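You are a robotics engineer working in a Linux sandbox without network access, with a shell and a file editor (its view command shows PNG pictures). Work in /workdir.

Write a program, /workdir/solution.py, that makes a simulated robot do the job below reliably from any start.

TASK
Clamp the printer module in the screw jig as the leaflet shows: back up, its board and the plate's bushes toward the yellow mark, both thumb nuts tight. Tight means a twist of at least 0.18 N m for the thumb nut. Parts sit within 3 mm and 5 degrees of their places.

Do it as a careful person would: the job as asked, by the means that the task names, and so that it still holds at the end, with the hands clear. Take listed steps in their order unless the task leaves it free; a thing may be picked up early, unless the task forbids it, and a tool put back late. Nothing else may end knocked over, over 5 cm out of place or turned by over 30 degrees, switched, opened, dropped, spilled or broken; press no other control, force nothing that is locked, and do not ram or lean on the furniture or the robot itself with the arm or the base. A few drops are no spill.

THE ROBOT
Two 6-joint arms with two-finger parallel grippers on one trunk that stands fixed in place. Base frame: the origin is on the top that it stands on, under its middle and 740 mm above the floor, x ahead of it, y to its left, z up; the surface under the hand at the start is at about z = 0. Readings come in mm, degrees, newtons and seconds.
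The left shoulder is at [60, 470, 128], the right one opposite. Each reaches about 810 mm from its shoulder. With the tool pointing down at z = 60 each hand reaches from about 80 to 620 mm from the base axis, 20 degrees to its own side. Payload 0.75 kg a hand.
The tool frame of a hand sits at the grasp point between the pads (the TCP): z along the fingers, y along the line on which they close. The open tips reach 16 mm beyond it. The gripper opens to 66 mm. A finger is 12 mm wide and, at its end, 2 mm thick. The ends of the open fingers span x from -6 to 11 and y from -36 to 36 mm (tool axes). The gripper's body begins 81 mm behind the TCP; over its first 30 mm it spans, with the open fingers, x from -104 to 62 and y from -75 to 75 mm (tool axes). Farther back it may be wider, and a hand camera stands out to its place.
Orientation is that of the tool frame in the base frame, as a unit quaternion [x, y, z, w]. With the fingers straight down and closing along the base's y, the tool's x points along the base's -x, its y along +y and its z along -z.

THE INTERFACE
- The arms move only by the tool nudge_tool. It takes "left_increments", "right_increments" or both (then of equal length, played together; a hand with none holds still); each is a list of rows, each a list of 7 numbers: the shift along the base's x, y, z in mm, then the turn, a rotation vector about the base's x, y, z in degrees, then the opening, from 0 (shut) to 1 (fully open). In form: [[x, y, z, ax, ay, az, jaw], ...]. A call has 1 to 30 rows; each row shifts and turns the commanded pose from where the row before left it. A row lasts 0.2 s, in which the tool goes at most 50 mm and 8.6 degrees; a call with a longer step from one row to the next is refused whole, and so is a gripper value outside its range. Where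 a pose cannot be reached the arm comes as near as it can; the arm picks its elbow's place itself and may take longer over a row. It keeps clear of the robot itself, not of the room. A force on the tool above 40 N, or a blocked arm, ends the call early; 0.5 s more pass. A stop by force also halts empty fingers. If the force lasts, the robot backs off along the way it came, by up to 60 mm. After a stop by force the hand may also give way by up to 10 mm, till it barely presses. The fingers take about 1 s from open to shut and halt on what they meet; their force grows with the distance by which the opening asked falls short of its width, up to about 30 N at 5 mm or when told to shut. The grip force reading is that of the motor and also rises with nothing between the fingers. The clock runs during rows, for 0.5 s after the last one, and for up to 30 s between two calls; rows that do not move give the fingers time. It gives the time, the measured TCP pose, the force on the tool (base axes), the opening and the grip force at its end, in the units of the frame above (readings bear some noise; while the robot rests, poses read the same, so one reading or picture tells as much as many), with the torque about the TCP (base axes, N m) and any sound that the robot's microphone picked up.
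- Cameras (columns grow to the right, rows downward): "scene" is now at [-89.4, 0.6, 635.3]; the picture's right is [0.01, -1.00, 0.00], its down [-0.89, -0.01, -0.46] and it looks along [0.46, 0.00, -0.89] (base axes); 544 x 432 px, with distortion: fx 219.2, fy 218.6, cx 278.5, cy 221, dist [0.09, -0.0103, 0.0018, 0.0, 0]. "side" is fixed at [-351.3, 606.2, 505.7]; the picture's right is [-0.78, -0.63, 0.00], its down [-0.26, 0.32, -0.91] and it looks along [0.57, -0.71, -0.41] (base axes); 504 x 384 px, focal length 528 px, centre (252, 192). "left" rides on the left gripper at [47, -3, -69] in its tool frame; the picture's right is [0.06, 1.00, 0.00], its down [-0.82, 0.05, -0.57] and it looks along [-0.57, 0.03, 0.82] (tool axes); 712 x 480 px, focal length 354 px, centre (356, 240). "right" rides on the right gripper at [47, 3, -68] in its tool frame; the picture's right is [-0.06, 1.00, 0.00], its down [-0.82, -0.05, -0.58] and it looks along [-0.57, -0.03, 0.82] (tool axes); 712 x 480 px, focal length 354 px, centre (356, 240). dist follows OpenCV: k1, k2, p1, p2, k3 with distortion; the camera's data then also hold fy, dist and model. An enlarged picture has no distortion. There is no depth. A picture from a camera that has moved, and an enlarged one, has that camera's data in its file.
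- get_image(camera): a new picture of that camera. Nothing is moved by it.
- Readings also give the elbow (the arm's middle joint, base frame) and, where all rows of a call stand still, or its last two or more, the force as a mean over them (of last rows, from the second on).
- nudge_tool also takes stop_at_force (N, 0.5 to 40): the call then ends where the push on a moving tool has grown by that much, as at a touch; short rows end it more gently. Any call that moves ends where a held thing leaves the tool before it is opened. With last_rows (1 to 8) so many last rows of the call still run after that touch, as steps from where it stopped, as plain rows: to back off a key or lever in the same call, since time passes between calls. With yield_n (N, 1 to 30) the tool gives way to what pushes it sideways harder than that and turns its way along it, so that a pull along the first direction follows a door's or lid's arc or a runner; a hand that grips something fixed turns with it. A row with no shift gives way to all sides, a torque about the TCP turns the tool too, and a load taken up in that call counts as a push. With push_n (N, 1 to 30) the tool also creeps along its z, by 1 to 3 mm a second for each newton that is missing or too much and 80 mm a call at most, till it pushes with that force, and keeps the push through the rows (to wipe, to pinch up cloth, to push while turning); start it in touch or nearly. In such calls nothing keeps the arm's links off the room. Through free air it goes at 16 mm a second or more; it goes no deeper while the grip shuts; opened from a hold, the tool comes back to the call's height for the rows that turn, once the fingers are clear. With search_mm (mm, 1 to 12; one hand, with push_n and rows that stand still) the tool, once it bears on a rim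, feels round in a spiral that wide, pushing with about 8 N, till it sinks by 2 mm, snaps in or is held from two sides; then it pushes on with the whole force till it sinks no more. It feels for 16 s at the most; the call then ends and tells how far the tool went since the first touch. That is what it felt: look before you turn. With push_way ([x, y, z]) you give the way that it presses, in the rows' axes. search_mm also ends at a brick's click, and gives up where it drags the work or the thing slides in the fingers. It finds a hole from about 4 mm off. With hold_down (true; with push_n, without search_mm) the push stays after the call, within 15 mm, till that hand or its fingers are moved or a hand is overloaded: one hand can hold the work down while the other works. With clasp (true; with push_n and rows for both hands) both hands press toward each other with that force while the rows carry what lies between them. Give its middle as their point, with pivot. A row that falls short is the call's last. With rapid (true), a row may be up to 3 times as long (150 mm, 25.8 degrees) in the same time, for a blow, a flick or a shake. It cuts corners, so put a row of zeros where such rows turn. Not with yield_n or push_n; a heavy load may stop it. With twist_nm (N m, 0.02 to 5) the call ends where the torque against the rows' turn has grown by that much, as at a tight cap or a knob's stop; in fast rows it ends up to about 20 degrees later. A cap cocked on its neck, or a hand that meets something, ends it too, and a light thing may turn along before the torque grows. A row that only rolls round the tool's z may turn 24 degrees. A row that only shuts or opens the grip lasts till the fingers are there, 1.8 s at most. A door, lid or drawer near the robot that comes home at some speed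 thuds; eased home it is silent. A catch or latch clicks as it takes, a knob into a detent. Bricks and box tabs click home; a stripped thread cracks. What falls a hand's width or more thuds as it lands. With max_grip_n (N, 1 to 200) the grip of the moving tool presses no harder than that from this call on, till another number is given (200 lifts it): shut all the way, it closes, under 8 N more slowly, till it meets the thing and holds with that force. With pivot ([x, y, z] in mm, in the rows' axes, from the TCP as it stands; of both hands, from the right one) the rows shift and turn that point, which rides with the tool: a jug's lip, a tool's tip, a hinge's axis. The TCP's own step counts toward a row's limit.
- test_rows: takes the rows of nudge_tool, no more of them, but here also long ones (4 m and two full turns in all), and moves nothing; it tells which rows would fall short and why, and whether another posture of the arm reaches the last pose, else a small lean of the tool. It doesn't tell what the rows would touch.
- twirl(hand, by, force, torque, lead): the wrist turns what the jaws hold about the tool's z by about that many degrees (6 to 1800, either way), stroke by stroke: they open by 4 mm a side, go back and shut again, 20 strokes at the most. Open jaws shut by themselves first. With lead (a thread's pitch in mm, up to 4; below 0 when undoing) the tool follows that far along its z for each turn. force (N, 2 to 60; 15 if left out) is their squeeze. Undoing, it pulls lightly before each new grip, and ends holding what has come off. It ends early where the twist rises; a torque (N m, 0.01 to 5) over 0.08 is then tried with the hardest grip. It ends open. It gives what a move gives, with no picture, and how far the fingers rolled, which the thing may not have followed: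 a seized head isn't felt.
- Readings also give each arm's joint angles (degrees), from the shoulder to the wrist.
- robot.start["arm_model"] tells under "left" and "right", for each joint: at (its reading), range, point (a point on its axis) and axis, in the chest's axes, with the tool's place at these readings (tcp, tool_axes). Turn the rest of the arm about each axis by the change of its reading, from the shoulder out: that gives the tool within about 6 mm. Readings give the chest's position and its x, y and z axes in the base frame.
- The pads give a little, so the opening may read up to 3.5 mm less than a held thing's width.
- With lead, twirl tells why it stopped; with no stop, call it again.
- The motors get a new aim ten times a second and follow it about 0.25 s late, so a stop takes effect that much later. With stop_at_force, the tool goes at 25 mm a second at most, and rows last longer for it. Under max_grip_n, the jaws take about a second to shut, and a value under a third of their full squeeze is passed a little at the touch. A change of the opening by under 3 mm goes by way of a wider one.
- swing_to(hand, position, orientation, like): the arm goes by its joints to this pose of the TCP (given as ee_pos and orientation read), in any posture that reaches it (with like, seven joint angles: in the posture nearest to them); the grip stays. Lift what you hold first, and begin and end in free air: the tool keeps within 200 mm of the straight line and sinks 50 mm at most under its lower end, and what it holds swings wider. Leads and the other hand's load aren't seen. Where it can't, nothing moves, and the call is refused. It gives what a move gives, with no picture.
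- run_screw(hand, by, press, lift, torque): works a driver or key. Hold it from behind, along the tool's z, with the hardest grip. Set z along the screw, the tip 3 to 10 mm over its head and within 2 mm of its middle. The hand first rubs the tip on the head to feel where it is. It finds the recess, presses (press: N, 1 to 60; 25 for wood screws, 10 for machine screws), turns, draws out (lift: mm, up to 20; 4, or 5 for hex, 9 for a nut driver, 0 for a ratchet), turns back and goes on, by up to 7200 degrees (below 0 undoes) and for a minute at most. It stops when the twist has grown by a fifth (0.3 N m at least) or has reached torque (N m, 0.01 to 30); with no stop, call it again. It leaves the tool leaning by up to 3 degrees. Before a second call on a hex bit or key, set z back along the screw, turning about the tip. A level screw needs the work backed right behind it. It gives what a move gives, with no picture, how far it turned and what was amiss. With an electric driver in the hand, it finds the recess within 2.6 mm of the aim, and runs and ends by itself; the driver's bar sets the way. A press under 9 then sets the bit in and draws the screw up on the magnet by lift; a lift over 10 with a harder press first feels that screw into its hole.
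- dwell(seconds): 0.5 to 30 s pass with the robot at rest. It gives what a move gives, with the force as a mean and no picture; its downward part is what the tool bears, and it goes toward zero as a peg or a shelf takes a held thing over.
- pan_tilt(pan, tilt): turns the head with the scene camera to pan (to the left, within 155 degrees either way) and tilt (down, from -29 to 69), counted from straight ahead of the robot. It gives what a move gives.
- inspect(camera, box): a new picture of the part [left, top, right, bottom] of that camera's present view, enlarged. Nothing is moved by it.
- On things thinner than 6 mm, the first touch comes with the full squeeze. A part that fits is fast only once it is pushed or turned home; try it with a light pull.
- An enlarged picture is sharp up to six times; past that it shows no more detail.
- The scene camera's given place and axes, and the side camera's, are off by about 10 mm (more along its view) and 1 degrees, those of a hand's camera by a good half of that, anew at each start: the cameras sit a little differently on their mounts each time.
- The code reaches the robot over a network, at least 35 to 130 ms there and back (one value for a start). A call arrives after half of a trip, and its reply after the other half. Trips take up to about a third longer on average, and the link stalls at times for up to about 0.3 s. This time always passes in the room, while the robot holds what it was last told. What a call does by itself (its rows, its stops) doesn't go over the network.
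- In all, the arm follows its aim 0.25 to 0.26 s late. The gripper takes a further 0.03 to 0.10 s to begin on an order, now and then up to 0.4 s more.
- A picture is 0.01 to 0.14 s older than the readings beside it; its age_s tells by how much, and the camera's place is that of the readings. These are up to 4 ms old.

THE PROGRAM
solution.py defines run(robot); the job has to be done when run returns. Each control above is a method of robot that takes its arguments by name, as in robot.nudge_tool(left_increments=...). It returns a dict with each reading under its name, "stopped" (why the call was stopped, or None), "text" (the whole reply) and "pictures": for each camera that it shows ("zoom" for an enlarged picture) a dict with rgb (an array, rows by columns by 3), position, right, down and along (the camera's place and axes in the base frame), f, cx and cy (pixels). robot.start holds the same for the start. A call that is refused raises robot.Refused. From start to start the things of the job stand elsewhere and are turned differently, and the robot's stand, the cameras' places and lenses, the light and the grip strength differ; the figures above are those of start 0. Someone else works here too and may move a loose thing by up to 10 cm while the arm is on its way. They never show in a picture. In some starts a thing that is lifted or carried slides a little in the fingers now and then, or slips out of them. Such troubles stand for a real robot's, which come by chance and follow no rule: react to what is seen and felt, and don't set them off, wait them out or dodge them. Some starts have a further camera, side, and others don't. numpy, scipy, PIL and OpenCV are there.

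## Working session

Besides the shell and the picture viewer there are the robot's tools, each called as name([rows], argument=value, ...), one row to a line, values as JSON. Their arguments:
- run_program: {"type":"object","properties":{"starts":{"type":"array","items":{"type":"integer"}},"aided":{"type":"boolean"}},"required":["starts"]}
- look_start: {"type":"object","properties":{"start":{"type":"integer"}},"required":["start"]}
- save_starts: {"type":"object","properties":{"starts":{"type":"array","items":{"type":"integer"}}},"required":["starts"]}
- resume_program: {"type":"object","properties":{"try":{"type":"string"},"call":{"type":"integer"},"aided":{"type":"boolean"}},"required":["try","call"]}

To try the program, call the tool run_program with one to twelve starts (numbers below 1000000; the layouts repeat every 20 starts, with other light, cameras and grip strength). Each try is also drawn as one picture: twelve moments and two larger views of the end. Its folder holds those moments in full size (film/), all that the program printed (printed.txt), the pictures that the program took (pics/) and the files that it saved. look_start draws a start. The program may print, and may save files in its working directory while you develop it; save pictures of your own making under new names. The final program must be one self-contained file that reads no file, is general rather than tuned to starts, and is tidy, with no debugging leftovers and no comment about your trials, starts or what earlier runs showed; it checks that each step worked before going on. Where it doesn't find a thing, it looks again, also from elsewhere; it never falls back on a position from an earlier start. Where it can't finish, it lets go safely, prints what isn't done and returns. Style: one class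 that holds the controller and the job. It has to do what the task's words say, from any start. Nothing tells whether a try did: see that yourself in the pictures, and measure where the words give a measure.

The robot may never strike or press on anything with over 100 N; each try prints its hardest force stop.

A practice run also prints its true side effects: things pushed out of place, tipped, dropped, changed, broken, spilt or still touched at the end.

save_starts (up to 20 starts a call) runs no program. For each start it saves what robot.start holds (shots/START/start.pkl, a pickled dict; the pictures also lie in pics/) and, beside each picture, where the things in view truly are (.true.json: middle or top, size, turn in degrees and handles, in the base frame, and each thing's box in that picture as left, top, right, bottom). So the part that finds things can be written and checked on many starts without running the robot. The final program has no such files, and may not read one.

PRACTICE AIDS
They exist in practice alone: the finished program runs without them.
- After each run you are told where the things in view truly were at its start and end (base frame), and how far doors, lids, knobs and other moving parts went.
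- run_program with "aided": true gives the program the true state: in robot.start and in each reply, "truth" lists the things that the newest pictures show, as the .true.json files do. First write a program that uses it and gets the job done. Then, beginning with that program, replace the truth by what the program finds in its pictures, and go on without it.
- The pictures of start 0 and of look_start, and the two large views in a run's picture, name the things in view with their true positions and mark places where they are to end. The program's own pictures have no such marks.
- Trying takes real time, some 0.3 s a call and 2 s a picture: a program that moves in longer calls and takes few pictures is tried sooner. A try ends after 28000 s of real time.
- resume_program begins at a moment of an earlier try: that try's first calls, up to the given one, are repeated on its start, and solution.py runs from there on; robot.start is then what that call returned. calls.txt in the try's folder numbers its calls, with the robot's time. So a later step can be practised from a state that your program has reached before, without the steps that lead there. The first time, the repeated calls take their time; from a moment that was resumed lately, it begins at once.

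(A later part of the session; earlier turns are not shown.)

```bash
cd /workdir && sed -n 1,470p src/c_job.py
```

```text
# ---------------------------------------------------------------- the controller and the job

HANDS = ("left", "right")
NUTS = ("nut 1", "nut 2")
LOOSE = ("nest", "module", "plate") + NUTS
FRAMES = HANDS + ("head", "left camera", "right camera", "scene camera", "jig", "leaflet") + LOOSE
SLOT = {name: slice(6 * n, 6 * n + 6) for n, name in enumerate(FRAMES)}
PARK = {"left": pose((340, 370, 236)) @ DOWN, "right": pose((340, -370, 236)) @ DOWN}
TRAVEL = 112.0      # height of the TCP that clears the jig with a thing in hand
STROKE = 150.0      # how far the hand rolls to either side when it turns a nut, in degrees
TIGHT = 0.22        # the twist that a nut has to bear, in N m
PITCH = 1.0         # of the studs' thread
RELAY = 4.0         # the cost of a move above which the part is first put down elsewhere
TIPPING = 82.0      # by how many degrees a hand can tip a toppled nut in one move
MAST_ROOM = 215.0   # how far from the mast the hand keeps on a long way
ELBOW_ROOM = 492.0  # how far to the side an elbow can always go
ON_TABLE = spread((8, 8, 0.2), (0.1, 0.1, 6))
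SHIFTED = spread(4, 6)
SLID = spread((2, 0.3, 2.5), (2.5, 5, 1.5))     # in the tool's axes, about the pads

# By how many degrees friction and sag keep each joint's aim off it after it has turned down, and up.
LAGS = np.array([[-0.12, -0.47, -0.85, -0.17, -0.25, -0.15], [0.12, -0.12, 0.1, 0.17, 0.25, 0.15]])
SHOULDER_LAG = 0.0042       # more degrees for each mm of reach, when it lifts


def kind_of(name):
    return KINDS[name.split()[0]]


class Job:
    """Keeps one estimate of where the hands, the cameras and the things are, and does the job with it.

    Each frame hangs on a parent by a pose; a hand's unknowns are the errors of its joint readings.
    Every picture corrects them all, by their joint covariance."""

    def __init__(self, robot):
        self.robot, self.reply = robot, robot.start
        self.parent, self.within, self.done, self.tight = {}, {}, {}, set()
        self.tries, self.strains, self.failed = dict.fromkeys(LOOSE, 0), {}, []
        self.doubt = np.zeros((6 * len(FRAMES), 6 * len(FRAMES)))
        self.arms = {hand: self.new_arm(hand) for hand in HANDS}
        self.overview = self.masks = self.move = None
        self.put("head", None, np.eye(4), spread(0, 0))
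        self.put("scene camera", "head", np.eye(4), spread((9, 9, 15), 0.8))
        for hand, arm in self.arms.items():
            self.put(hand + " camera", hand, arm.mount, spread((3.5, 3.5, 7), 0.4))
            self.loosen(hand, np.diag(np.radians([2.5] * 6) ** 2))

    def new_arm(self, hand):
        start = self.robot.start
        model, chest = start["arm_model"][hand], np.array(start["chest position"])
        axes, tool = np.array(model["axis"])[JOINTS], pose(model["tcp"] + chest)
        tool[:3, :3] = Rotation.from_matrix(np.transpose(model["tool_axes"])).as_matrix()
        lens = prepare(start["pictures"][hand])
        arm = SimpleNamespace(points=np.array(model["point"])[JOINTS] + chest, tool=tool,
                              axes=axes / np.linalg.norm(axes, axis=1)[:, None], rest=np.radians(model["at"])[JOINTS],
                              limits=np.radians(model["range"])[JOINTS], offsets=np.zeros(6), habit=np.zeros((2, 6)),
                              opening=66.0, width=start[hand + "_grip_width"], lens=lens, aim_known=False,
                              calibrated=False, drags=[], room=ELBOW_ROOM, mount=inv(self.reading(hand)) @ lens.given)
        arm.angles = arm.aim = solve(arm, self.reading(hand), arm.rest)
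        arm.sense = np.sign(chain(arm, arm.angles)[1][5, 5])
        return arm

    # ------------------------------------------------------------ the estimate

    def locate(self, name):
        """A frame's pose in the base frame, and how it moves with the unknowns."""
        slope = np.zeros((6, len(self.doubt)))
        if name is None:
            return np.eye(4), slope
        if name in HANDS:
            arm = self.arms[name]
            at, slope[:, SLOT[name]] = chain(arm, arm.angles + arm.offsets)
            return at, slope
        at, slope = self.locate(self.parent[name])
        slope = adjoint(inv(self.within[name])) @ slope
        slope[:, SLOT[name]] += np.eye(6)
        return at @ self.within[name], slope

    def between(self, frame, name):
        """The pose of name in frame, and how it moves with the unknowns."""
        (first, first_slope), (second, second_slope) = self.locate(frame), self.locate(name)
        at = inv(first) @ second
        return at, second_slope - adjoint(inv(at)) @ first_slope

    def where(self, name, frame=None):
        return self.between(frame, name)[0]

    def loosen(self, name, doubt):
        self.doubt[SLOT[name], SLOT[name]] += doubt

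    def put(self, name, parent, at, doubt):
        """Forgets what was known of a frame and sets it anew."""
        self.parent[name], self.within[name] = parent, at
        self.doubt[SLOT[name]] = self.doubt[:, SLOT[name]] = 0
        self.loosen(name, doubt)

    def forget(self, name):
        self.parent.pop(name, None)
        self.within.pop(name, None)

    def hang(self, name, parent, doubt):
        """From now on a thing moves with this parent; the change may have shifted it by the doubt."""
        change = np.eye(len(self.doubt))
        at, change[SLOT[name]] = self.between(parent, name)
        self.parent[name], self.within[name] = parent, at
        self.doubt = change @ self.doubt @ change.T
        self.loosen(name, doubt)

    def expect(self, frame, name):
        """Where name should be seen in frame, the doubt about that, and the gain for what is seen."""
        at, slope = self.between(frame, name)
        doubt = slope @ self.doubt @ slope.T + spread(0.15, 0.12)
        return at, doubt, self.doubt @ slope.T @ np.linalg.inv(doubt), slope

    def learn(self, frame, name, seen):
        """Takes in a fit of name in frame."""
        guess, doubt, gain, slope = self.expect(frame, name)
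        shift = slope @ gain @ np.linalg.solve(np.linalg.inv(doubt) + seen.info, seen.pull)
        for _ in range(3):
            at, _, step_gain, _ = self.expect(frame, name)
            step = step_gain @ twist(inv(at) @ guess @ pose(shift[:3], shift[3:]))
            for hand, arm in self.arms.items():
                arm.offsets = arm.offsets + step[SLOT[hand]]
            for other in self.within:
                self.within[other] = self.within[other] @ pose(step[SLOT[other]][:3], step[SLOT[other]][3:])
        _, doubt, gain, _ = self.expect(frame, name)
        self.doubt -= gain @ (doubt - np.linalg.inv(np.linalg.inv(doubt) + seen.info)) @ gain.T
        self.doubt = (self.doubt + self.doubt.T) / 2

    # ------------------------------------------------------------ seeing

    def model(self, name):
        if name in HANDS:
            return fingers(self.arms[name].width)
        return LEAFLET if name == "leaflet" else kind_of(name).model

    def picture(self, camera, part=None):
        """A new view from a camera, or of a part of its picture, enlarged."""
        if part is None:
            view = prepare(self.robot.get_image(camera=camera)["pictures"][camera])
        else:
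            view = prepare(self.robot.inspect(camera=camera, box=[int(edge) for edge in part])["pictures"]["zoom"])
        view.camera = camera + " camera"
        if camera == "scene":
            self.within["head"] = view.given
        return view

    def examine(self, view, name, slack=0):
        """The fit of a thing in a view, near where it is expected; slack is a further doubt about its pose."""
        guess, doubt = self.expect(view.camera, name)[:2]
        doubt = doubt + spread(0.6, 0.5) + slack
        near = [other for other in HANDS + ("jig",) + LOOSE if other != name and (
            view.camera == other + " camera"
            or other in self.within and np.linalg.norm(self.where(other, name)[:3, 3]) < 200)]
        resting = [other for other in self.within if self.parent[other] not in HANDS and view.camera != "scene camera"]
        frames = {other: name if name in resting and other in resting else view.camera for other in near}
        others = [(self.model(other), self.where(other, frame), frame == name) for other, frame in frames.items()]
        seen = fit(view, self.model(name), guess, doubt, others)
        miss = twist(inv(guess) @ seen.at)
        seen.surprise = np.sqrt(miss @ np.linalg.solve(doubt, miss))
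        seen.good = seen.support > 0.55 and seen.count >= 16 and seen.surprise < 7
        return seen

    def sight(self, view, name):
        """Whether the view shows a thing about where it is expected; if so, the estimate takes it in."""
        seen = self.examine(view, name)
        if seen.good:
            self.learn(view.camera, name, seen)
        return seen.good

    def follow_up(self, view, name, slack=SHIFTED):
        """Whether the view shows a thing where it is expected or, if that fits clearly better, within the slack."""
        seen = self.examine(view, name)
        shifted = seen if seen.good and seen.support > 0.92 else self.examine(view, name, slack)
        if shifted.good and shifted.support > seen.good * seen.support + 0.06:
            self.loosen(name, slack)
            seen = shifted
        if seen.good:
            self.learn(view.camera, name, seen)
        return seen.good

    def close_view(self, point):
        """An enlarged view from the head of what is round a point."""
        x, y = project(self.overview, apply(self.where(None, "scene camera"), point))
        half = np.array([1.26, 1]) * 125 * self.overview.f / np.linalg.norm(point - self.where("head")[:3, 3])
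        x, y = np.clip((x, y), half, self.overview.size - half)
        return self.picture("scene", (x - half[0], y - half[1], x + half[0], y + half[1]))

    def guesses(self, name, view, spot, tumbled):
        """The likeliest poses of a thing at a spot, each with its doubt: at rest on the table, or lying anyhow."""
        camera, model = self.where("scene camera"), self.model(name)
        if not tumbled:
            found = [at for attitudes in ([[np.eye(4), DOWN], ON_RIM] if name in NUTS else [UPRIGHT])
                     for at in matches(view, camera, model, spot, attitudes, 0)[:4]]
            turns = [adjoint(pose(turn=twist(at)[3:])) for at in found]
            return [(at, turn.T @ ON_TABLE @ turn) for at, turn in zip(found, turns)]
        at_jig = np.all(np.abs(apply(self.where(None, "jig"), spot)[:2]) < 125)
        found = []
        for floor in (4, 40) if at_jig else (0,):
            for at in matches(view, camera, model, spot, TUMBLED, floor)[:10]:
                eye = np.r_[(inv(at) @ camera)[:3, 3], 0, 0, 0]
                found.append((at, spread(4, 9) + np.outer(eye, eye) * (0.025 if at_jig else 0.008) ** 2))
        return found

    def find(self, name, last):
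        """Finds a thing among the patches of its colour in the overview, or round where it last was."""
        kind, views = kind_of(name), {}
        twins = [self.where(other)[:3, 3] for other in self.within if name in NUTS and other in NUTS]
        spots = [(x, y, 10) for x, y, _ in patches(self.masks, kind.colour, kind.size)] + last
        best = SimpleNamespace(rating=0.55, guess=None)
        for tumbled in (False, True) if "jig" in self.within else (False,):
            for spot in spots:
                if best.rating > 0.78:
                    break
                if spot not in views:
                    views[spot] = self.close_view(np.array(spot))
                for guess, doubt in self.guesses(name, views[spot], np.array(spot), tumbled):
                    self.put(name, None, guess, doubt)
                    seen = self.examine(views[spot], name)
                    at = self.where("scene camera") @ seen.at
                    rating = seen.support - tumbled * (0.08 + 0.02 * (1 - at[2, 2]))
                    if seen.good and seen.count > 24 and rating > best.rating and all(
                            np.linalg.norm(twin - at[:3, 3]) > 20 for twin in twins):
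                        best = SimpleNamespace(rating=rating, guess=guess, doubt=doubt, seen=seen)
        if best.guess is None:
            self.forget(name)
            return False
        self.put(name, None, best.guess, best.doubt)
        self.learn("scene camera", name, best.seen)
        return True

    def look_round(self, pan=0, tilt=60):
        """With the hands out of the way, takes an overview of the table."""
        for hand in HANDS:
            self.park(hand)
        self.call("pan_tilt", pan=pan, tilt=tilt)
        self.overview = self.picture("scene")
        self.masks = table_colours(self.overview, self.where("scene camera"))
        for x, y, turn in patches(self.masks, "white", (20, 400), front=True)[:1]:
            self.put("leaflet", None, level(x, y, 0, turn), spread(0, 0))
        for arm in self.arms.values() if pan == 0 else ():
            edge = mat_edge(self.overview, self.where("scene camera"), np.sign(arm.points[1, 1]))
            arm.room = max(ELBOW_ROOM, edge - 115)

    def survey(self):
        """Finds the jig and the parts that are not yet in it, from other angles if need be."""
        names = ["jig"] * ("jig" not in self.within) + [name for name in LOOSE if name not in self.done]
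        last = {name: [tuple(self.where(name)[:3, 3] * (1, 1, 0))] if name in self.within else [] for name in names}
        for name in names:
            self.forget(name)
        for pan, tilt in ((0, 60), (25, 55), (-25, 55), (0, 69)):
            self.look_round(pan, tilt)
            names = [name for name in names if not self.find(name, last[name])]
            if not names:
                break

    def calibrate(self, hand):
        """Learns from the look of the fingers how the hand's camera really sits."""
        arm = self.arms[hand]
        for opening in (20, 66):
            self.grip(hand, opening)
            arm.calibrated |= self.sight(self.picture(hand), hand)

    # ------------------------------------------------------------ moving

    def reading(self, hand):
        at = pose(self.reply[hand + "_ee_pos"])
        at[:3, :3] = Rotation.from_quat(self.reply[hand + "_orientation"]).as_matrix()
        return at

    def call(self, control, **arguments):
        """Works a control and takes in the readings; the farther an arm has gone, the less its errors are known."""
        self.reply = getattr(self.robot, control)(**arguments)
        for hand, arm in self.arms.items():
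            moved = twist(inv(chain(arm, arm.angles)[0]) @ self.reading(hand))
            drift = 0.2 ** 2 * np.linalg.norm(moved[:3]) / 100 + 0.1 ** 2 * np.linalg.norm(moved[3:])
            self.loosen(hand, np.eye(6) * np.radians(1) ** 2 * drift)
            read = np.radians(self.reply[hand + "_joint angles"])[JOINTS]
            angles = solve(arm, self.reading(hand), read)
            arm.angles, arm.width = read if angles is None else angles, self.reply[hand + "_grip_width"]
        return self.reply

    def posture(self, hand, target, slack=0):
        """The joint readings with which the tool truly is at the target, or None if that is out of easy reach.

        With slack the elbow may be so many degrees straighter, and so many mm farther out."""
        arm = self.arms[hand]
        angles = solve(arm, target, arm.rest)
        if angles is None or abs(joint(arm, angles, 2)[1]) > arm.room + slack:
            return None
        angles = angles - arm.offsets
        within = np.all(np.abs(angles - arm.limits.mean(1)) < np.ptp(arm.limits, axis=1) / 2 - np.radians(5))
        return angles if within and angles[2] > np.radians(27 - slack) and abs(angles[3]) < 1.3 else None

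    def lags(self, hand, angles):
        """How far each joint's aim is off it after it has turned down, and after it has turned up."""
        arm, lags = self.arms[hand], LAGS.copy()
        lags[0, 1] -= SHOULDER_LAG * np.hypot(*(joint(arm, angles, 4) - arm.points[1])[:2])
        return np.radians(lags) + arm.habit

    def nudge(self, hand, rows, aim, **options):
        """Plays rows that lead the arm's aim to these joint angles. Whether nothing stopped them."""
        arm = self.arms[hand]
        for first in range(0, len(rows), 30):
            part = [[*row, arm.opening / 66] for row in rows[first:first + 30]]
            reply = self.call("nudge_tool", **{hand + "_increments": part}, **options)
            arm.aim_known &= not reply["stopped"] and "out of reach" not in reply["text"]
            if reply["stopped"]:
                arm.aim = arm.angles
                return False
        arm.aim = aim
        return True

    def drive(self, hand, aims):
        """Leads the arm's aim through these joint angles, a row each or as many as it takes."""
        arm, rows = self.arms[hand], []
        poses = [chain(arm, angles)[0] for angles in [arm.aim] + aims]
        for a, b in zip(poses, poses[1:]):
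            row = np.r_[b[:3, 3] - a[:3, 3], np.degrees(a[:3, :3] @ twist(inv(a) @ b)[3:])]
            parts = int(max(np.linalg.norm(row[:3]) / 48, np.linalg.norm(row[3:]) / 8.4)) + 1
            rows += [row / parts] * parts
        if not self.nudge(hand, rows, aims[-1]):
            raise RuntimeError(f"the {hand} arm was stopped")

    def follow(self, hand, path, free=True):
        """Leads the joints along a path, each aimed ahead by its lag; moves in free air refine the lags."""
        arm, aims, each = self.arms[hand], [], np.arange(6)
        last, lag, way, run = arm.angles, arm.aim - arm.angles, np.zeros(6, int), np.zeros(6)
        for angles in path:
            moves, up = np.abs(angles - last) > np.radians(0.06), (angles > last).astype(int)
            run = np.where(moves, run * (up == way) + np.abs(angles - last), run)
            way, last = np.where(moves, up, way), np.where(moves, angles, last)
            lag = np.where(run > 0, self.lags(hand, angles)[way, each], lag)
            aims.append(angles + lag)
        self.drive(hand, aims + aims[-1:])
        if free and arm.aim_known:
            short = np.clip(path[-1] - arm.angles, -0.006, 0.006)
            arm.habit[way, each] += 0.4 * short * np.minimum(1, run / np.radians(0.5))

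    def step(self, hand, target, speed=35, free=True):
        """One move toward a true pose, straight where the mast and the elbow allow. Gives what is left to go."""
        arm, want = self.arms[hand], self.posture(hand, target, 11)
        if want is None:
            raise RuntimeError(f"the {hand} hand cannot reach where it has to go")
        if not arm.aim_known and self.where(hand)[2, 3] > TRAVEL - 12:
            self.renew_aim(hand)
        start, miss, path = arm.angles, want - arm.angles, []
        ends = [chain(arm, angles)[0][:3, 3] for angles in (start, want)]
        length, radii = np.linalg.norm(ends[1] - ends[0]), [np.hypot(*end[:2]) for end in ends]
        rows = int(1.5 * max(length / speed, np.degrees(np.abs(miss).max()) / 7)) + 2
        for share in (1 - np.cos(np.linspace(0, np.pi, rows + 1)[1:])) / 2:
            plain = start + share * miss
            at = chain(arm, plain)[0]
            at[:3, 3] = ends[0] + share * (ends[1] - ends[0])
            room = np.interp(share, (0, 1), radii) + 0.3 * max(0, length - 100) * np.sin(np.pi * share)
            at[:2, 3] *= max(1, min(room, MAST_ROOM) / np.hypot(*at[:2, 3]))
            straight = solve(arm, at, plain)
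            blends = () if straight is None else np.linspace(straight, plain, 11)
            path.append(next((angles for angles in blends if abs(joint(arm, angles, 2)[1]) < arm.room + 5), plain))
        self.follow(hand, path, free)
        return self.left_to(hand, target)

    def left_to(self, hand, target):
        """The shift and the turn, in the base's axes, from the finger tips to where the target puts them."""
        at = self.where(hand)
        return np.r_[apply(target, TIP) - apply(at, TIP), np.degrees(at[:3, :3] @ twist(inv(at) @ target)[3:])]

    def go(self, hand, target, within=1.0, tries=4, speed=35):
        """Moves straight to a true pose, again and again until the hand is within so many mm, or a little above."""
        for n in range(tries + 1):
            left = self.left_to(hand, target)
            miss = np.linalg.norm(left * (1, 1, 0.4 if left[2] < 0 else 1, 0.6, 0.6, 0.8))
            if miss < within or n == tries:
                break
            self.step(hand, target, speed)
        if miss > within + 5 and tries > 1:
            self.arms[hand].aim_known = False
            raise RuntimeError(f"the {hand} hand does not get where it has to go")

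    def rise(self, hand):
        """Draws the hand straight up, slowly at first, to a height that clears everything."""
        for up, speed in ((20, 8), (TRAVEL, 35)):
            at = self.where(hand)
            if at[2, 3] < TRAVEL - 5:
                self.step(hand, self.feasible(hand, raised(at, min(up, TRAVEL - at[2, 3]))), speed)

    def travel(self, hand, target, within=3.0):
        """Goes to a true pose by way of a height that clears the things on the table, and renews its aim there."""
        if np.linalg.norm(self.left_to(hand, target)[[0, 1, 3, 4, 5]]) > 25:
            self.rise(hand)
            self.arms[hand].aim_known = False
            if target[2, 3] < TRAVEL - 5:
                self.go(hand, self.feasible(hand, raised(target, TRAVEL - target[2, 3])), 6, 2)
        self.go(hand, target, within)

    def park(self, hand):
        if np.linalg.norm(self.left_to(hand, PARK[hand])[:3]) > 60:
            self.travel(hand, PARK[hand], 10)

    def renew_aim(self, hand):
        """Swings the arm to where it is, which makes its aim known."""
        arm = self.arms[hand]
        aim = arm.angles + self.lags(hand, arm.angles).mean(0)
        at = chain(arm, aim)[0]
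        with suppress(self.robot.Refused):
            self.call("swing_to", hand=hand, position=at[:3, 3].tolist(), like=self.reply[hand + "_joint angles"],
                      orientation=Rotation.from_matrix(at[:3, :3]).as_quat().tolist())
            arm.aim_known, arm.habit = not self.reply["stopped"], arm.habit - arm.habit.mean(0) / 2
            arm.aim = aim if arm.aim_known else arm.angles
            if not arm.aim_known:
                raise RuntimeError(f"the {hand} arm was stopped")

    def feasible(self, hand, target):
        """The target, leaning toward the shoulder or away from it as far as is needed to reach it."""
        toward = self.arms[hand].points[1] - target[:3, 3]
        axis = np.cross((0, 0, 1), toward) / np.hypot(*toward[:2])
        for lean in np.radians(sorted(range(-24, 41, 4), key=abs)):
            at = pose(target[:3, 3]) @ pose(turn=axis * lean) @ pose(-target[:3, 3]) @ target
            if self.posture(hand, at) is not None:
                return at
        return target

    def grip(self, hand, opening):
        arm = self.arms[hand]
        arm.opening = float(np.clip(opening, 0, 66))
        self.drive(hand, [arm.aim] * 2)

    def jog(self, hand, turn):
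        """Turns single joints a little while friction holds the others; one that has stuck is pulled on harder."""
        arm = self.arms[hand]
        (down, up), lag = self.lags(hand, arm.angles), arm.aim - arm.angles
        lag = np.where(turn > 0, np.maximum(lag, up), np.where(turn < 0, np.minimum(lag, down), (down + up) / 2))
        self.drive(hand, [arm.angles + lag + share * turn for share in (0.3, 0.7, 1, 1)])

    def wound(self, hand):
        """How far the hand's aim is rolled about its z, in degrees."""
        return self.arms[hand].sense * np.degrees(self.arms[hand].aim[5])

    def roll(self, hand, to, pace, **options):
        """Rolls the hand about its z, by so many degrees a row, till it is wound so far. Whether it got there."""
        arm, by = self.arms[hand], to - self.wound(hand)
        rows = int(abs(by) / pace) + 1
        row = np.r_[0, 0, 0, chain(arm, arm.aim)[0][:3, 2] * by / rows]
        return self.nudge(hand, [row] * rows, np.r_[arm.aim[:5], arm.sense * np.radians(to)], **options)

    def ease(self, hand):
        """Takes the strain off the joints, which their friction then holds where they are."""
        arm = self.arms[hand]
        self.drive(hand, [arm.angles + self.lags(hand, arm.angles).mean(0)] * 2)

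    # ------------------------------------------------------------ planning

    def clearance(self, target, opening, without):
        """How far the hand at this pose stays from everything but this thing."""
        points, gaps = apply(target, hand_points(opening)), []
        for name in ("jig", "leaflet") + LOOSE:
            if name in self.within and name != without:
                model, at = self.model(name), self.where(name)
                gaps += [gap_to(model, apply(inv(at), points)), gap_to(HAND, apply(inv(target) @ at, model.corners))]
        return min(gaps + [gap_to(ROBOT, points), points[:, 2].min() + 3])

    def strain(self, hand, target, opening, without):
        """A cost for working at this pose: it grows with a straight elbow or wrist, a wound-up hand and things near."""
        key = hand, opening, without, tuple(target.round(3).flat)
        if key not in self.strains:
            gap = self.clearance(target, opening, without)
            low = self.posture(hand, target) if gap > -6 else None
```

```bash
cd /workdir && sed -n 470,900p src/c_job.py
```

```text
            low = self.posture(hand, target) if gap > -6 else None
            high = None if low is None else self.posture(hand, target @ pose((0, 0, -28)), 7)
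            barred = high is None or low[4] < np.radians(22) or gap_to(
                ROBOT, np.linspace(joint(self.arms[hand], high, 2), joint(self.arms[hand], high, 4), 10)) < 60
            self.strains[key] = np.inf if barred else (
                (max(0, 55 - np.degrees(min(low[2], high[2]))) + max(0, 40 - np.degrees(low[4]))) / 10
                + (low[5] / 2.4) ** 4 + max(0, 8 - gap) ** 2 / 20)
        return self.strains[key]

    def plan(self, name, at, frame, places, options):
        """The cheapest move that takes a thing from this pose to one of the places in the frame."""
        kind, base, best = kind_of(name), self.where(frame), SimpleNamespace(cost=np.inf)
        for hand in HANDS:
            for grasp, cost in options:
                cost += sum(move.hand == hand and move.grasp is grasp for move in self.failed)
                if cost < best.cost:
                    cost += self.strain(hand, at @ grasp, kind.opening, name)
                for place in places:
                    if cost >= best.cost:
                        break
                    total = cost + self.strain(hand, base @ place @ grasp, kind.width + 6, name) * (1.5 if frame else 1)
                    if total < best.cost:
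                        best = SimpleNamespace(cost=total, hand=hand, name=name, grasp=grasp, frame=frame, place=place)
        return best

    def spots(self, name, count=3, apart=50):
        """Poses for a thing on free mat, where both hands reach best."""
        mat = cv2.medianBlur(self.masks["mat"].astype(np.uint8), 5)
        free = cv2.distanceTransform(mat, cv2.DIST_L2, 5) * GRID > np.hypot(*kind_of(name).size) / 2 + 18
        reach = np.max([np.linalg.norm(TABLE - arm.points[1, :2], axis=2) for arm in self.arms.values()], 0)
        reach[~free | (np.linalg.norm(TABLE, axis=2) < 125)] = np.inf
        found = []
        while len(found) < count and np.isfinite(reach.min()):
            found.append(TABLE[np.unravel_index(reach.argmin(), reach.shape)])
            reach[np.linalg.norm(TABLE - found[-1], axis=2) < apart] = np.inf
        return [level(*spot, 0, turn) for spot in found for turn in range(0, 360, 45)]

    def righting(self, name):
        """The move that puts a toppled nut down anew, tipped back as far as a hand can lean, or else in more room."""
        at, spots, moves = self.where(name), self.spots(name, 6, 100), []
        tilt = np.degrees(np.arccos(np.clip(at[2, 2], -1, 1)))
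        on_rim, tipped = lying(pitched(90)), lying(pitched(90 - TIPPING))
        onward = [self.plan(name, spot @ on_rim, None, [spot @ tipped], tippers(90)).cost for spot in spots]
        spots = [spot for spot, cost in zip(spots, onward) if cost <= min(onward) + RELAY]
        for spin in [level(0, 0, 0, turn) for turn in range(0, 360, 15)]:
            x_rise, y_rise = (at @ spin)[2, :2]
            if x_rise < 0.1 and abs(y_rise) < 0.14:
                for after, delay in ((max(0, tilt - TIPPING), 0), (tilt, 2 * RELAY)):
                    places = [spot @ lying(pitched(after) @ inv(spin)) for spot in spots]
                    options = [(spin @ grasp, cost + delay) for grasp, cost in tippers(tilt)]
                    moves.append(self.plan(name, at, None, places, options))
        move = min(moves, key=lambda move: move.cost)
        if move.cost > 6 * RELAY:
            raise RuntimeError(f"no hand can turn the {name} upright")
        return move

    def next_move(self):
        """The move that brings the next part to the jig, or first to where a hand can take it there."""
        left = [name for name in LOOSE if name not in self.done]
        kind, self.strains = kind_of(left[0]), {}
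        if left[0] in NUTS:
            studs = [[stud @ level(0, 0, 0, turn) for turn in range(0, 360, 30)] for stud in kind.places
                     if all(stud[0, 3] != place[0, 3] for place in self.done.values())]
            choices = [list(zip(order, studs)) for order in (left, left[::-1])[:len(left)]]
        else:
            choices = [[(left[0], kind.places)]]
        for name in ["jig"] + [name for name, _ in choices[0]]:
            if name not in self.within:
                raise RuntimeError(f"the {name} is not to be seen")
        plans = [[(self.plan(name, self.where(name), "jig", places, kind.grasps), name, places)
                  for name, places in choice] for choice in choices]
        direct, name, places = min(min(plans, key=lambda plan: sum(min(move.cost, 2 * RELAY) for move, _, _ in plan)),
                                   key=lambda entry: entry[0].cost)
        if direct.cost < RELAY:
            return direct
        self.look_round()
        if name in NUTS and self.where(name)[2, 2] < 0.6:
            return self.righting(name)
        spots = self.spots(name)
        onward = [self.plan(name, spot, "jig", places, kind.grasps).cost for spot in spots]
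        spots = [spot for spot, cost in zip(spots, onward) if cost < min(min(onward) + 1, direct.cost - RELAY / 2)]
        relay = self.plan(name, self.where(name), None, spots, kind.grasps + kind.lifts)
        if min(relay.cost, direct.cost) > 4 * RELAY:
            raise RuntimeError(f"no hand can take the {name} to the jig")
        return relay if relay.cost + RELAY / 2 < direct.cost else direct

    # ------------------------------------------------------------ handling

    def above(self, move, height, back=0.0):
        """The tool's pose on its way to a grasp, so far from it and so far to the camera's side."""
        aside = kind_of(move.name).slant * min(height, 26)
        return self.where(move.name) @ pose((0, aside, 0)) @ move.grasp @ pose((back, 0, -height))

    def look_over(self, move):
        """Brings the open hand down toward a thing, looking at it on the way."""
        hand, name = move.hand, move.name
        self.park(HANDS[hand == "left"])
        self.arms[hand].opening, self.move = kind_of(name).opening, move
        for height, back in ((130, 35), (65, 20), (30, 0)):
            target = self.feasible(hand, self.above(move, height, back))
            (self.go if height < 100 else self.travel)(hand, target, 1.5 + height / 25)
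            view = self.picture(hand)
            if np.linalg.norm(self.where(name, "jig")[:2, 3]) < 80:
                self.sight(view, "jig")
            if not self.follow_up(view, name):
                raise RuntimeError(f"the {name} is not where it was")

    def pick(self, move):
        """Takes the thing that the hand is over, and lifts it a little."""
        hand, name = move.hand, move.name
        self.go(hand, self.above(move, 25), 1.4, 3, 15)
        target = self.above(move, 0)
        for allowed in (6, 3.5, 3.5):
            left = self.step(hand, target, 8, free=False)
            if left[2] < -allowed:
                raise RuntimeError(f"the fingers do not get round the {name}")
            if np.linalg.norm(left[:3] * (1, 1, 0.5)) < 1.5:
                break
        self.ease(hand)
        move.origin = self.where(name)
        self.hang(name, hand, spread(1.2, 1.5))
        self.grip(hand, 0)
        self.go(hand, raised(self.where(hand), 25), 3, 1, 12)
        self.check_hold(move, self.picture(hand))

    def holds(self, move):
        """Whether the fingers have shut on something as wide as the thing."""
        arm = self.arms[move.hand]
        return arm.opening == 0 and abs(arm.width - kind_of(move.name).width) < 7

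    def check_hold(self, move, view):
        """Makes sure that the thing is still in the hand; the estimate follows it if it has slid."""
        self.loosen(move.name, spread(0.3, 0.4))
        pads = adjoint(self.where(move.hand, move.name) @ pose(TIP * 0.6))
        slacks = pads @ SLID @ pads.T, SHIFTED
        if not (self.holds(move) and any(self.follow_up(view, move.name, slack) for slack in slacks)):
            raise RuntimeError(f"the {move.name} is not in the hand as it should be")

    def look_down(self, move):
        """A look at the held thing and the jig; the nest hides the jig but for a stud that shows in its hole."""
        view = self.picture(move.hand)
        self.check_hold(move, view)
        self.sight(view, "jig")
        if "plate" in self.done:
            self.sight(view, "plate")
        if move.name == "nest" and self.height(move) < STUD_TOP - BED:
            near = np.array([np.copysign(STUD, self.where(move.hand, "jig")[0, 3]), 0, STUD_TOP])
            seen = stud_top(view, self.where("jig", view.camera), near)
            if seen.good:
                self.learn(view.camera, "jig", seen)

    def over(self, move, up=0.0, across=(0, 0)):
        """The tool's pose that brings the held thing above its place."""
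        return raised(self.where(move.frame) @ move.place @ self.where(move.hand, move.name), up, across)

    def height(self, move):
        return self.where(move.name, move.frame)[2, 3] - move.place[2, 3]

    def lookouts(self, move, up):
        """Two shifts from above a thing's place from which the camera best sees the jig past the held thing."""
        hand, camera, rated = move.hand, move.hand + " camera", []
        others = ([(self.model(other), self.where(other, camera), False) for other in (hand, move.name)]
                  + [(self.model(other), self.where(other, "jig"), True) for other in self.done])
        for across in [(reach * np.cos(a), reach * np.sin(a)) for reach in (40, 80) for a in np.arange(8) * np.pi / 4]:
            at = self.over(move, up, across)
            if self.posture(hand, at) is not None and self.clearance(at, 66, move.name) > 8:
                jig = inv(at @ self.where(camera, hand)) @ self.where("jig")
                vague = max(vagueness(self.arms[hand].lens, jig @ level(5 * s, 5 * s, 0), others) for s in SIDES)
                rated.append((vague, across))
        last = [across for _, across in sorted(rated, key=lambda entry: entry[0] + np.hypot(*entry[1]) / 130)][:1]
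        return [across for _, across in sorted(rated) if np.hypot(*np.subtract(across, last[0])) > 60][:1] + last

    def approach(self, move):
        """Brings the held thing over its place in the jig, by way of looks from around it."""
        up = max(STUD_TOP + 16 - move.place[2, 3], 26)
        for n, across in enumerate(self.lookouts(move, up) + [(0, 0)]):
            (self.go if n else self.travel)(move.hand, self.feasible(move.hand, self.over(move, up, across)), 4)
            self.look_down(move)

    def trim(self, move, up, shift):
        """Turns the wrist's joints till the shoulder alone will bring the held thing to this height over its place."""
        last, share = np.zeros(3), np.ones(3)
        for _ in range(8):
            at, slope = self.between(move.frame, move.name)
            miss = twist(inv(at) @ raised(move.place, up, shift)) * (1, 1, 1, 1, 1, move.name not in NUTS)
            turn = np.linalg.solve(slope[[0, 1, 2, 5], SLOT[move.hand]][:, [1, 3, 4, 5]], miss[[0, 1, 2, 5]])[1:]
            turn *= np.abs(turn) > np.radians((0.11, 0.1, 0.25))
            if not turn.any():
                break
            last, share = turn, np.where(turn * last < 0, share / 2, share)
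            self.jog(move.hand, np.r_[0, 0, 0, share * turn])

    def dip(self, move, by):
        """Lowers the held thing a little by the shoulder alone, or lifts it."""
        at, slope = self.locate(move.name)
        self.jog(move.hand, np.eye(6)[1] * by / -(at[2, :3] @ slope[:3, SLOT[move.hand]])[1])

    def lower(self, move, up, push=1.0):
        """Lowers the held thing to this height. Whether it got there before the shoulder's aim led by push degrees."""
        arm = self.arms[move.hand]
        for _ in range(14):
            gap, aside = self.height(move) - up, (self.where(move.name, move.frame) - move.place)[:2, 3]
            strain = (arm.aim - arm.angles - self.lags(move.hand, arm.angles)[1])[1]
            if gap < 0.5 or strain > np.radians(push) or np.hypot(*aside) > 6:
                break
            self.dip(move, min(gap + 0.5, 4))
        return gap < 0.5

    def seat(self, move):
        """Lowers the held thing straight till it bears on its place; the module would skid if pressed into the nest."""
        height = self.height(move)
        for up in np.linspace(height, 2, int(height / 8) + 2)[1:] if height > 4 else ():
            if self.step(move.hand, self.over(move, up), 8, free=False)[2] < -5:
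                break
        self.lower(move, 1.6 if move.frame and move.name == "module" else -5)

    def slide_in(self, move):
        """Lowers the held thing past the rim and on to its place. Whether it got there."""
        if not self.lower(move, kind_of(move.name).entry - 3.5):
            return False
        self.seat(move)
        return self.height(move) < 3

    def catch_thread(self, move):
        """Sets the held nut on its stud and turns it. Whether it then holds against a light pull."""
        self.lower(move, kind_of(move.name).entry + 2)
        self.lower(move, kind_of(move.name).entry - 3.5, push=0.3)
        self.roll(move.hand, STROKE, 12, twist_nm=TIGHT)
        height = self.height(move)
        self.dip(move, -7)
        return self.holds(move) and self.height(move) < height + 2.5

    def insert(self, move):
        """Leads the held thing into its place; where it meets a rim, lifts it, looks again and tries beside."""
        entry = kind_of(move.name).entry
        for shift in [(0, 0)] * 3 + [(0.8 * np.cos(a), 0.8 * np.sin(a)) for a in np.arange(4) * 2.4]:
            for _ in range(3):
                self.go(move.hand, self.over(move, entry + 5), 1.6, 3, 15)
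                self.look_down(move)
                if np.linalg.norm(self.left_to(move.hand, self.over(move))[[0, 1, 3, 4]]) < 2.5:
                    break
            self.trim(move, entry, shift)
            if (self.catch_thread if move.name in NUTS else self.slide_in)(move):
                return
            self.ease(move.hand)
        raise RuntimeError(f"the {move.name} does not go into its place")

    def stroke(self, move):
        """Takes a nut on its stud afresh and turns it on. Whether it has come tight."""
        hand, name = move.hand, move.name
        self.grip(hand, 41)
        self.roll(hand, -STROKE, 20, twist_nm=TIGHT)
        for up in (0,) if self.arms[hand].aim_known else (TRAVEL - move.place[2, 3] - 22, 20, 0):
            view = self.picture(hand)
            for other in ("jig", "plate", name):
                self.sight(view, other)
            at = self.where(hand, "jig")
            turn = np.degrees(np.arctan2(-at[1, 0], -at[0, 0]))
            target = level(*move.place[:2, 3], move.place[2, 3] + max(self.height(move), 0) + 22 + up, turn) @ DOWN
            self.go(hand, self.feasible(hand, self.where("jig") @ target), 2 + up / 5, 3, 10)
        self.ease(hand)
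        self.grip(hand, 0)
        if not self.holds(move):
            del self.done[name]
            raise RuntimeError(f"the {name} is not on its stud")
        start = self.wound(hand)
        stopped = not self.roll(hand, STROKE, 12, twist_nm=TIGHT)
        self.within[name] = raised(self.within[name], PITCH * (start - self.wound(hand)) / 360)
        self.loosen(name, spread((0, 0, 0.3), 0))
        if not stopped:
            self.arms[hand].drags.append(self.twisting(hand))
        tight = stopped and self.height(move) < 2 and self.bears_twist(move)
        self.ease(hand)
        return tight

    def twisting(self, hand):
        """The torque with which the hand turns clockwise, its own friction included."""
        return -self.reading(hand)[:3, 2] @ self.reply[hand + "_torque"]

    def bears_twist(self, move):
        """Whether the held nut stands up to a slow further turn, beyond the drag felt while it ran free."""
        for _ in range(4):
            self.roll(move.hand, self.wound(move.hand) + 5, 3)
            if self.twisting(move.hand) > TIGHT + np.mean(self.arms[move.hand].drags or [0.1]):
                return True
        return False

    def tighten(self, move):
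        """Runs a nut that is on its thread down, stroke by stroke, till it is tight."""
        for _ in range(12):
            if self.stroke(move):
                self.tight.add(move.name)
                break
        self.grip(move.hand, kind_of(move.name).opening)
        self.rise(move.hand)
        if move.name not in self.tight:
            raise RuntimeError(f"the {move.name} does not come tight")

    def release(self, move):
        """Eases off, opens and draws the hand up."""
        self.ease(move.hand)
        self.hang(move.name, move.frame, spread(0.7, 0.7))
        self.grip(move.hand, kind_of(move.name).opening)
        self.rise(move.hand)

    def set_down(self, move):
        """Puts the held thing on the table."""
        self.travel(move.hand, self.feasible(move.hand, self.over(move, 25)))
        self.seat(move)
        self.release(move)

    def accept(self, name):
        """Whether a part sits well within the allowance of a place of its own; if so, it counts as done."""
        allowed = min(1.4 + 0.4 * self.tries[name], 2.8)
        for place in kind_of(name).places if name not in NUTS else ():
            off = twist(inv(place) @ self.where(name, "jig"))
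            if np.hypot(*off[:2]) < allowed and off[2] < 2.8 and np.degrees(np.linalg.norm(off[3:])) < 1.6 * allowed:
                self.hang(name, "jig", spread(0, 0))
                self.done[name] = place
        return name in self.done

    def install(self, move):
        """Puts the held part in its place in the jig, and looks at how it sits."""
        hand, name = move.hand, move.name
        self.approach(move)
        self.insert(move)
        self.release(move)
        self.tries[name] += 1
        view = self.picture(hand)
        self.sight(view, "jig")
        self.loosen(name, spread((1.5, 1.5, 1), (1, 1, 2)))
        if not self.follow_up(view, name):
            raise RuntimeError(f"the {name} is not to be seen in its place")
        self.accept(name)

    def screw_on(self, move):
        """Starts the held nut on its stud, with the wrist wound back, and tightens it."""
        arm = self.arms[move.hand]
        wound = arm.sense * np.degrees(solve(arm, self.over(move), arm.rest)[5])
        move.place = move.place @ level(0, 0, 0, wound + 100)
        self.approach(move)
        self.insert(move)
        self.ease(move.hand)
        height = kind_of(move.name).entry - 1.7
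        self.put(move.name, "jig", raised(move.place, height), spread((0.2, 0.2, 0.5), 0.3))
        self.done[move.name] = move.place
        self.tighten(move)

    # ------------------------------------------------------------ the job

    def let_go(self):
        """After a setback: puts a held thing down on the table, and frees the hand."""
        move = self.move
        if move is None:
            return
        if self.parent.get(move.name) == move.hand and self.holds(move):
            self.rise(move.hand)
            grasp, self.strains = self.where(move.hand, move.name), {}
            flat = abs(move.origin[2, 3]) < 3 and move.origin[2, 2] > 0.998
            move.frame, move.place = None, move.origin if flat else min(
                self.spots(move.name) + [move.origin], key=lambda at: self.strain(move.hand, at @ grasp, 66, move.name))
            self.set_down(move)
        else:
            self.ease(move.hand)
            self.grip(move.hand, kind_of(move.name).opening)
            self.rise(move.hand)

    def advance(self):
        """Does the next step of the job."""
        if any(name in self.done and name not in self.tight for name in NUTS):
            move = self.move
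            at = self.where("jig") @ move.place @ move.grasp
            self.travel(move.hand, self.feasible(move.hand, raised(at, TRAVEL - at[2, 3])), 6)
            self.arms[move.hand].aim_known = False
            self.tighten(move)
            return
        move = self.next_move()
        self.look_over(move)
        if self.accept(move.name):
            self.rise(move.hand)
            return
        self.pick(move)
        if move.frame is None:
            self.set_down(move)
            self.survey()
        elif move.name in NUTS:
            self.screw_on(move)
        else:
            self.install(move)

    def review(self):
        """With the hands clear, looks over the jig. Gives what is not done."""
        undone = [f"the {name} is not in the jig" for name in LOOSE if name not in self.done]
        undone += [f"the {name} is not tight" for name in NUTS if name in self.done and name not in self.tight]
        try:
            self.let_go()
            self.look_round()
        except (RuntimeError, self.robot.Refused) as trouble:
            return undone + [f"the hands may not be clear: {trouble}"]
        if self.done:
            view = self.close_view(apply(self.where("jig"), (0, 0, 30)))
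            self.sight(view, "jig")
            showing = [name for name in self.done if name != "module" or "plate" not in self.done]
            undone += [f"the {name} is not to be seen in its place" for name in showing if not self.sight(view, name)]
        return undone

    def work(self):
        """Does step after step; after a setback it frees the hand, looks round again and goes on."""
        setbacks, upset = 0, True
        for _ in range(40):
            if len(self.tight) == len(NUTS) or setbacks == 12:
                break
            try:
                if upset:
                    self.let_go()
                    self.survey()
                for hand in [hand for hand in HANDS if not self.arms[hand].calibrated]:
                    self.calibrate(hand)
                self.advance()
                upset = False
            except (RuntimeError, self.robot.Refused) as trouble:
                print("Setback:", trouble)
                setbacks, upset = setbacks + 1, True
                self.failed += [self.move] if self.move else []
        undone = self.review()
        print("Not done: " + "; ".join(undone) if undone else "The module is clamped and both nuts are tight.")


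def run(robot):
    Job(robot).work()
```

```bash
cd /workdir && cat src/z_dev.py; cat w/t1.py; ls w
```

```text
# ================================================================ development only
import pickle, time, traceback
np.set_printoptions(precision=2, suppress=True, linewidth=200)
DEG = np.array([1, 1, 1, 57.3, 57.3, 57.3])


NOTES = DEV = None
import builtins


def print(*a, **k):
    if a and a[0] == "Setback:":
        DEV.note("TROUBLE", *a[1:])
    else:
        builtins.print(*a, **k)


_stud_top = stud_top


def stud_top(view, at, middle):
    s = _stud_top(view, at, middle)
    DEV.note("  stud", s.good, np.linalg.lstsq(s.info[:2, :2], s.pull[:2], rcond=None)[0])
    return s


class Dev(Job):
    def __init__(self, robot):
        global NOTES, DEV
        NOTES, DEV = open("notes.txt", "w"), self
        self.log, self.fits, self.npic, self.ncall, self.truth = [], [], 0, 0, robot.start.get("truth")
        super().__init__(robot)

    def note(self, *a):
        print("[%d|%.0f]" % (self.ncall, self.reply["t"]), *[round(float(x), 2) if isinstance(x, (float, np.floating)) else x for x in a], file=NOTES, flush=True)

    def call(self, control, **k):
        self.ncall += 1
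        r = super().call(control, **k)
        self.log.append(dict(n=self.ncall, name=control, k=k, r={a: b for a, b in r.items() if a != "pictures"}))
        if r["stopped"]:
            self.note("STOPPED", r["stopped"])
        extra = [l for l in r["text"].split("\n") if not l.startswith(("left_", "right_", "left joints", "right joints", "chest", "head", "t:", "stop"))]
        if extra:
            self.note(control, extra)
        return r

    def picture(self, camera, part=None):
        self.ncall += 1
        get = self.robot.get_image if part is None else self.robot.inspect
        def spy(**k):
            r = get(**k)
            self.truth = r.get("truth", self.truth)
            return r
        robot, self.robot = self.robot, SimpleNamespace(get_image=spy, inspect=spy)
        try:
            v = super().picture(camera, part)
        finally:
            self.robot = robot
        v.truth = self.truth
        v.n = self.ncall
        cv2.imwrite("v%03d.jpg" % v.n, v.rgb[..., ::-1].round().astype(np.uint8), [1, 97])
        return v

    def examine(self, view, name, slack=0):
        guess, doubt = self.expect(view.camera, name)[:2]
        s = super().examine(view, name, slack)
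        self.fits.append(dict(n=view.n, name=name, camera=view.camera, f=view.f, centre=view.centre, given=view.given, guess=guess, doubt=doubt, seen=s,
                              frames={o: self.where(o, view.camera) for o in list(self.within) + list(HANDS) + [None]}, parent=dict(self.parent),
                              widths={h: a.width for h, a in self.arms.items()}))
        self.fits[-1]["truth"] = view.truth
        if view.camera != "scene camera" or name in self.done or name == "jig" and "nest" in self.done:
            self.note("  see" + "+" * (np.ndim(slack) > 0), name, view.camera[0], "sup", s.support, "n", s.count, "sur", s.surprise, twist(inv(guess) @ s.at) * DEG, "" if s.good else "BAD")
        return s

    def find(self, name, last):
        t, k = time.time(), len(self.fits)
        ok = super().find(name, last)
        sups = sorted([(round(float(f["seen"].support), 2), f["n"]) for f in self.fits[k:]], reverse=True)
        at = self.where(name) if ok else np.eye(4)
        self.note("FIND", name, ok, at[:3, 3], "tilt %.0f" % np.degrees(np.arccos(min(1, at[2, 2]))), len(sups), sups[:3], "%.1fs" % (time.time() - t), "true", self.true(name.split()[0].replace("nest", "nest")) if name != "module" else [x for x in self.true("module")])
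        return ok

    def step(self, hand, target, speed=35, free=True):
        before = self.left_to(hand, target)
        left = super().step(hand, target, speed, free)
        if VERBOSE:
            a = self.arms[hand]
            self.note("    step", hand[0], "%.1f" % np.linalg.norm(before[:3]), "left", left, "lag", np.degrees(a.aim - a.angles), "F", self.reply[hand + "_contact_force"])
        return left

    def nudge(self, hand, rows, aim, **k):
        a = self.arms[hand]; q0, aim0 = a.angles, a.aim
        ok = super().nudge(hand, rows, aim, **k)
        self.log[-1].update(hand=hand, q0=q0, aim0=aim0, q=a.angles, aim=a.aim, habit=a.habit.copy(), opts=k)
        return ok

    def off(self, move):
        return twist(inv(move.place) @ self.where(move.name, move.frame)) * DEG

    def jog(self, hand, turn):
        super().jog(hand, turn)
        arm = self.arms[hand]
        strain = (arm.aim - arm.angles - self.lags(hand, arm.angles)[1])[1]
        self.note("    dip " if turn[1] else "    trim", np.degrees(turn[[1, 3, 4, 5]]), "->", self.off(self.move), np.degrees(strain), self.reply[hand + "_contact_force"])

    def slide_in(self, move):
        ok = super().slide_in(move)
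        self.note("  slid in" if ok else "blocked", self.off(move))
        return ok

    def catch_thread(self, move):
        ok = super().catch_thread(move)
        self.note("  caught" if ok else "blocked", self.off(move))
        return ok

    def twisting(self, hand):
        t = super().twisting(hand)
        self.note("  twist", t, self.height(self.move))
        return t

    def accept(self, name):
        ok = super().accept(name)
        if self.tries[name] and name not in NUTS:
            self.note("placed", name, ok, min([twist(inv(p) @ self.where(name, "jig")) * DEG for p in kind_of(name).places], key=np.linalg.norm))
        return ok

    def true(self, what=""):
        return [(t["name"].split()[-1], t["centre"], t["yaw"], t["tilt"]) for t in self.truth or () if t["name"].split()[-1] in what.split()]

    def look_down(self, move):
        super().look_down(move)
        self.note("  true", self.true(move.name.split()[0]), "est", self.where(move.name)[:3, 3], "off", self.off(move))

    def grip(self, hand, opening):
        super().grip(hand, opening)
        self.note("grip", hand, opening, "->", self.arms[hand].width, self.reply[hand + "_finger_force"])

    def next_move(self):
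        t = time.time()
        m = super().next_move()
        self.note("PLAN", m.name, self.where(m.name)[:3, 3], m.hand, "cost", m.cost, "grasp", m.grasp[:3, 3], m.grasp[:3, 0], "to", m.frame, m.place[:3, 3], "%.1fs" % (time.time() - t))
        return m

    def finish(self):
        print("troubles", [l.split("TROUBLE")[1].strip() for l in open("notes.txt") if "TROUBLE" in l])
        for h, a in self.arms.items():
            self.note(h, "offsets", np.degrees(a.offsets), "mount", twist(inv(a.mount) @ self.within[h + " camera"]) * DEG)
        pickle.dump(dict(log=self.log, fits=self.fits), open("log.pkl", "wb"))


VERBOSE = True


def run(robot):
    job = Dev(robot)
    try:
        job.work()
    except Exception:
        traceback.print_exc()
        print(traceback.format_exc())
    job.finish()
import sys; sys.path.insert(0,'w'); sys.path.insert(0,'.')
from final import *
import json,pickle,time
from PIL import Image
np.set_printoptions(precision=2,suppress=True)
def pic(p):
    j=json.load(open(p+'.json')); j['rgb']=np.array(Image.open(p+'.png').convert('RGB')); return j
def test(run,scene,zooms,spots):
    job=Job(SimpleNamespace(start=pickle.load(open('shots/157/start.pkl','rb'))))
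    for z,spot in zip(zooms,spots):
        v=prepare(pic(f'runs/{run}/pics/{z:03d}_zoom')); v.camera='scene camera'; job.within['head']=v.given
        t=time.time()
        for g,d in job.guesses('nut 1',v,np.array(spot),False):
            job.put('nut 1',None,g,d); s=job.examine(v,'nut 1'); at=v.given@s.at
            print(z,round(s.support,2),s.count,s.good,at[:3,3],round(np.degrees(np.arccos(min(1,at[2,2])))))
        print(time.time()-t)
test('025_start100',43,[79,80,81],[(126,-106,10),(136,12,10),(136,12,10)])
C.pkl
M0.pkl
P.pkl
P2.pkl
a.png
a1.py
a2.py
a3.py
a4.py
a5.py
a6.pkl
a6.py
a7.py
a8.py
a9.py
b.png
b1.py
b2.py
b3.py
b4.py
ba.py
bench.pkl
bench.py
bench_make.py
bench_res
body.py
c1.py
c2.py
c3.py
c4.py
c5.py
cal.py
camerr.py
d1.py
e1.py
e2.py
e3.py
e4.py
ed.py
extra.py
f1.py
f2.py
f3.py
f4.py
forearm.py
h1.txt
h2.txt
held.py
hole.py
hole2.py
hole3.py
holes.pkl
kin.py
lg.py
look.py
m.png
m1.png
m2.png
masks.py
masks2.py
masks3.py
mkstate.py
models.py
mont.py
nestpick.py
o1.txt
ov.py
ovm.py
plot.py
refit.py
rel.py
stat.py
t1.py
t2.py
txt.py
variants.py
vis.py
wall.py
wall2.py
wire.py
xbase.py
```

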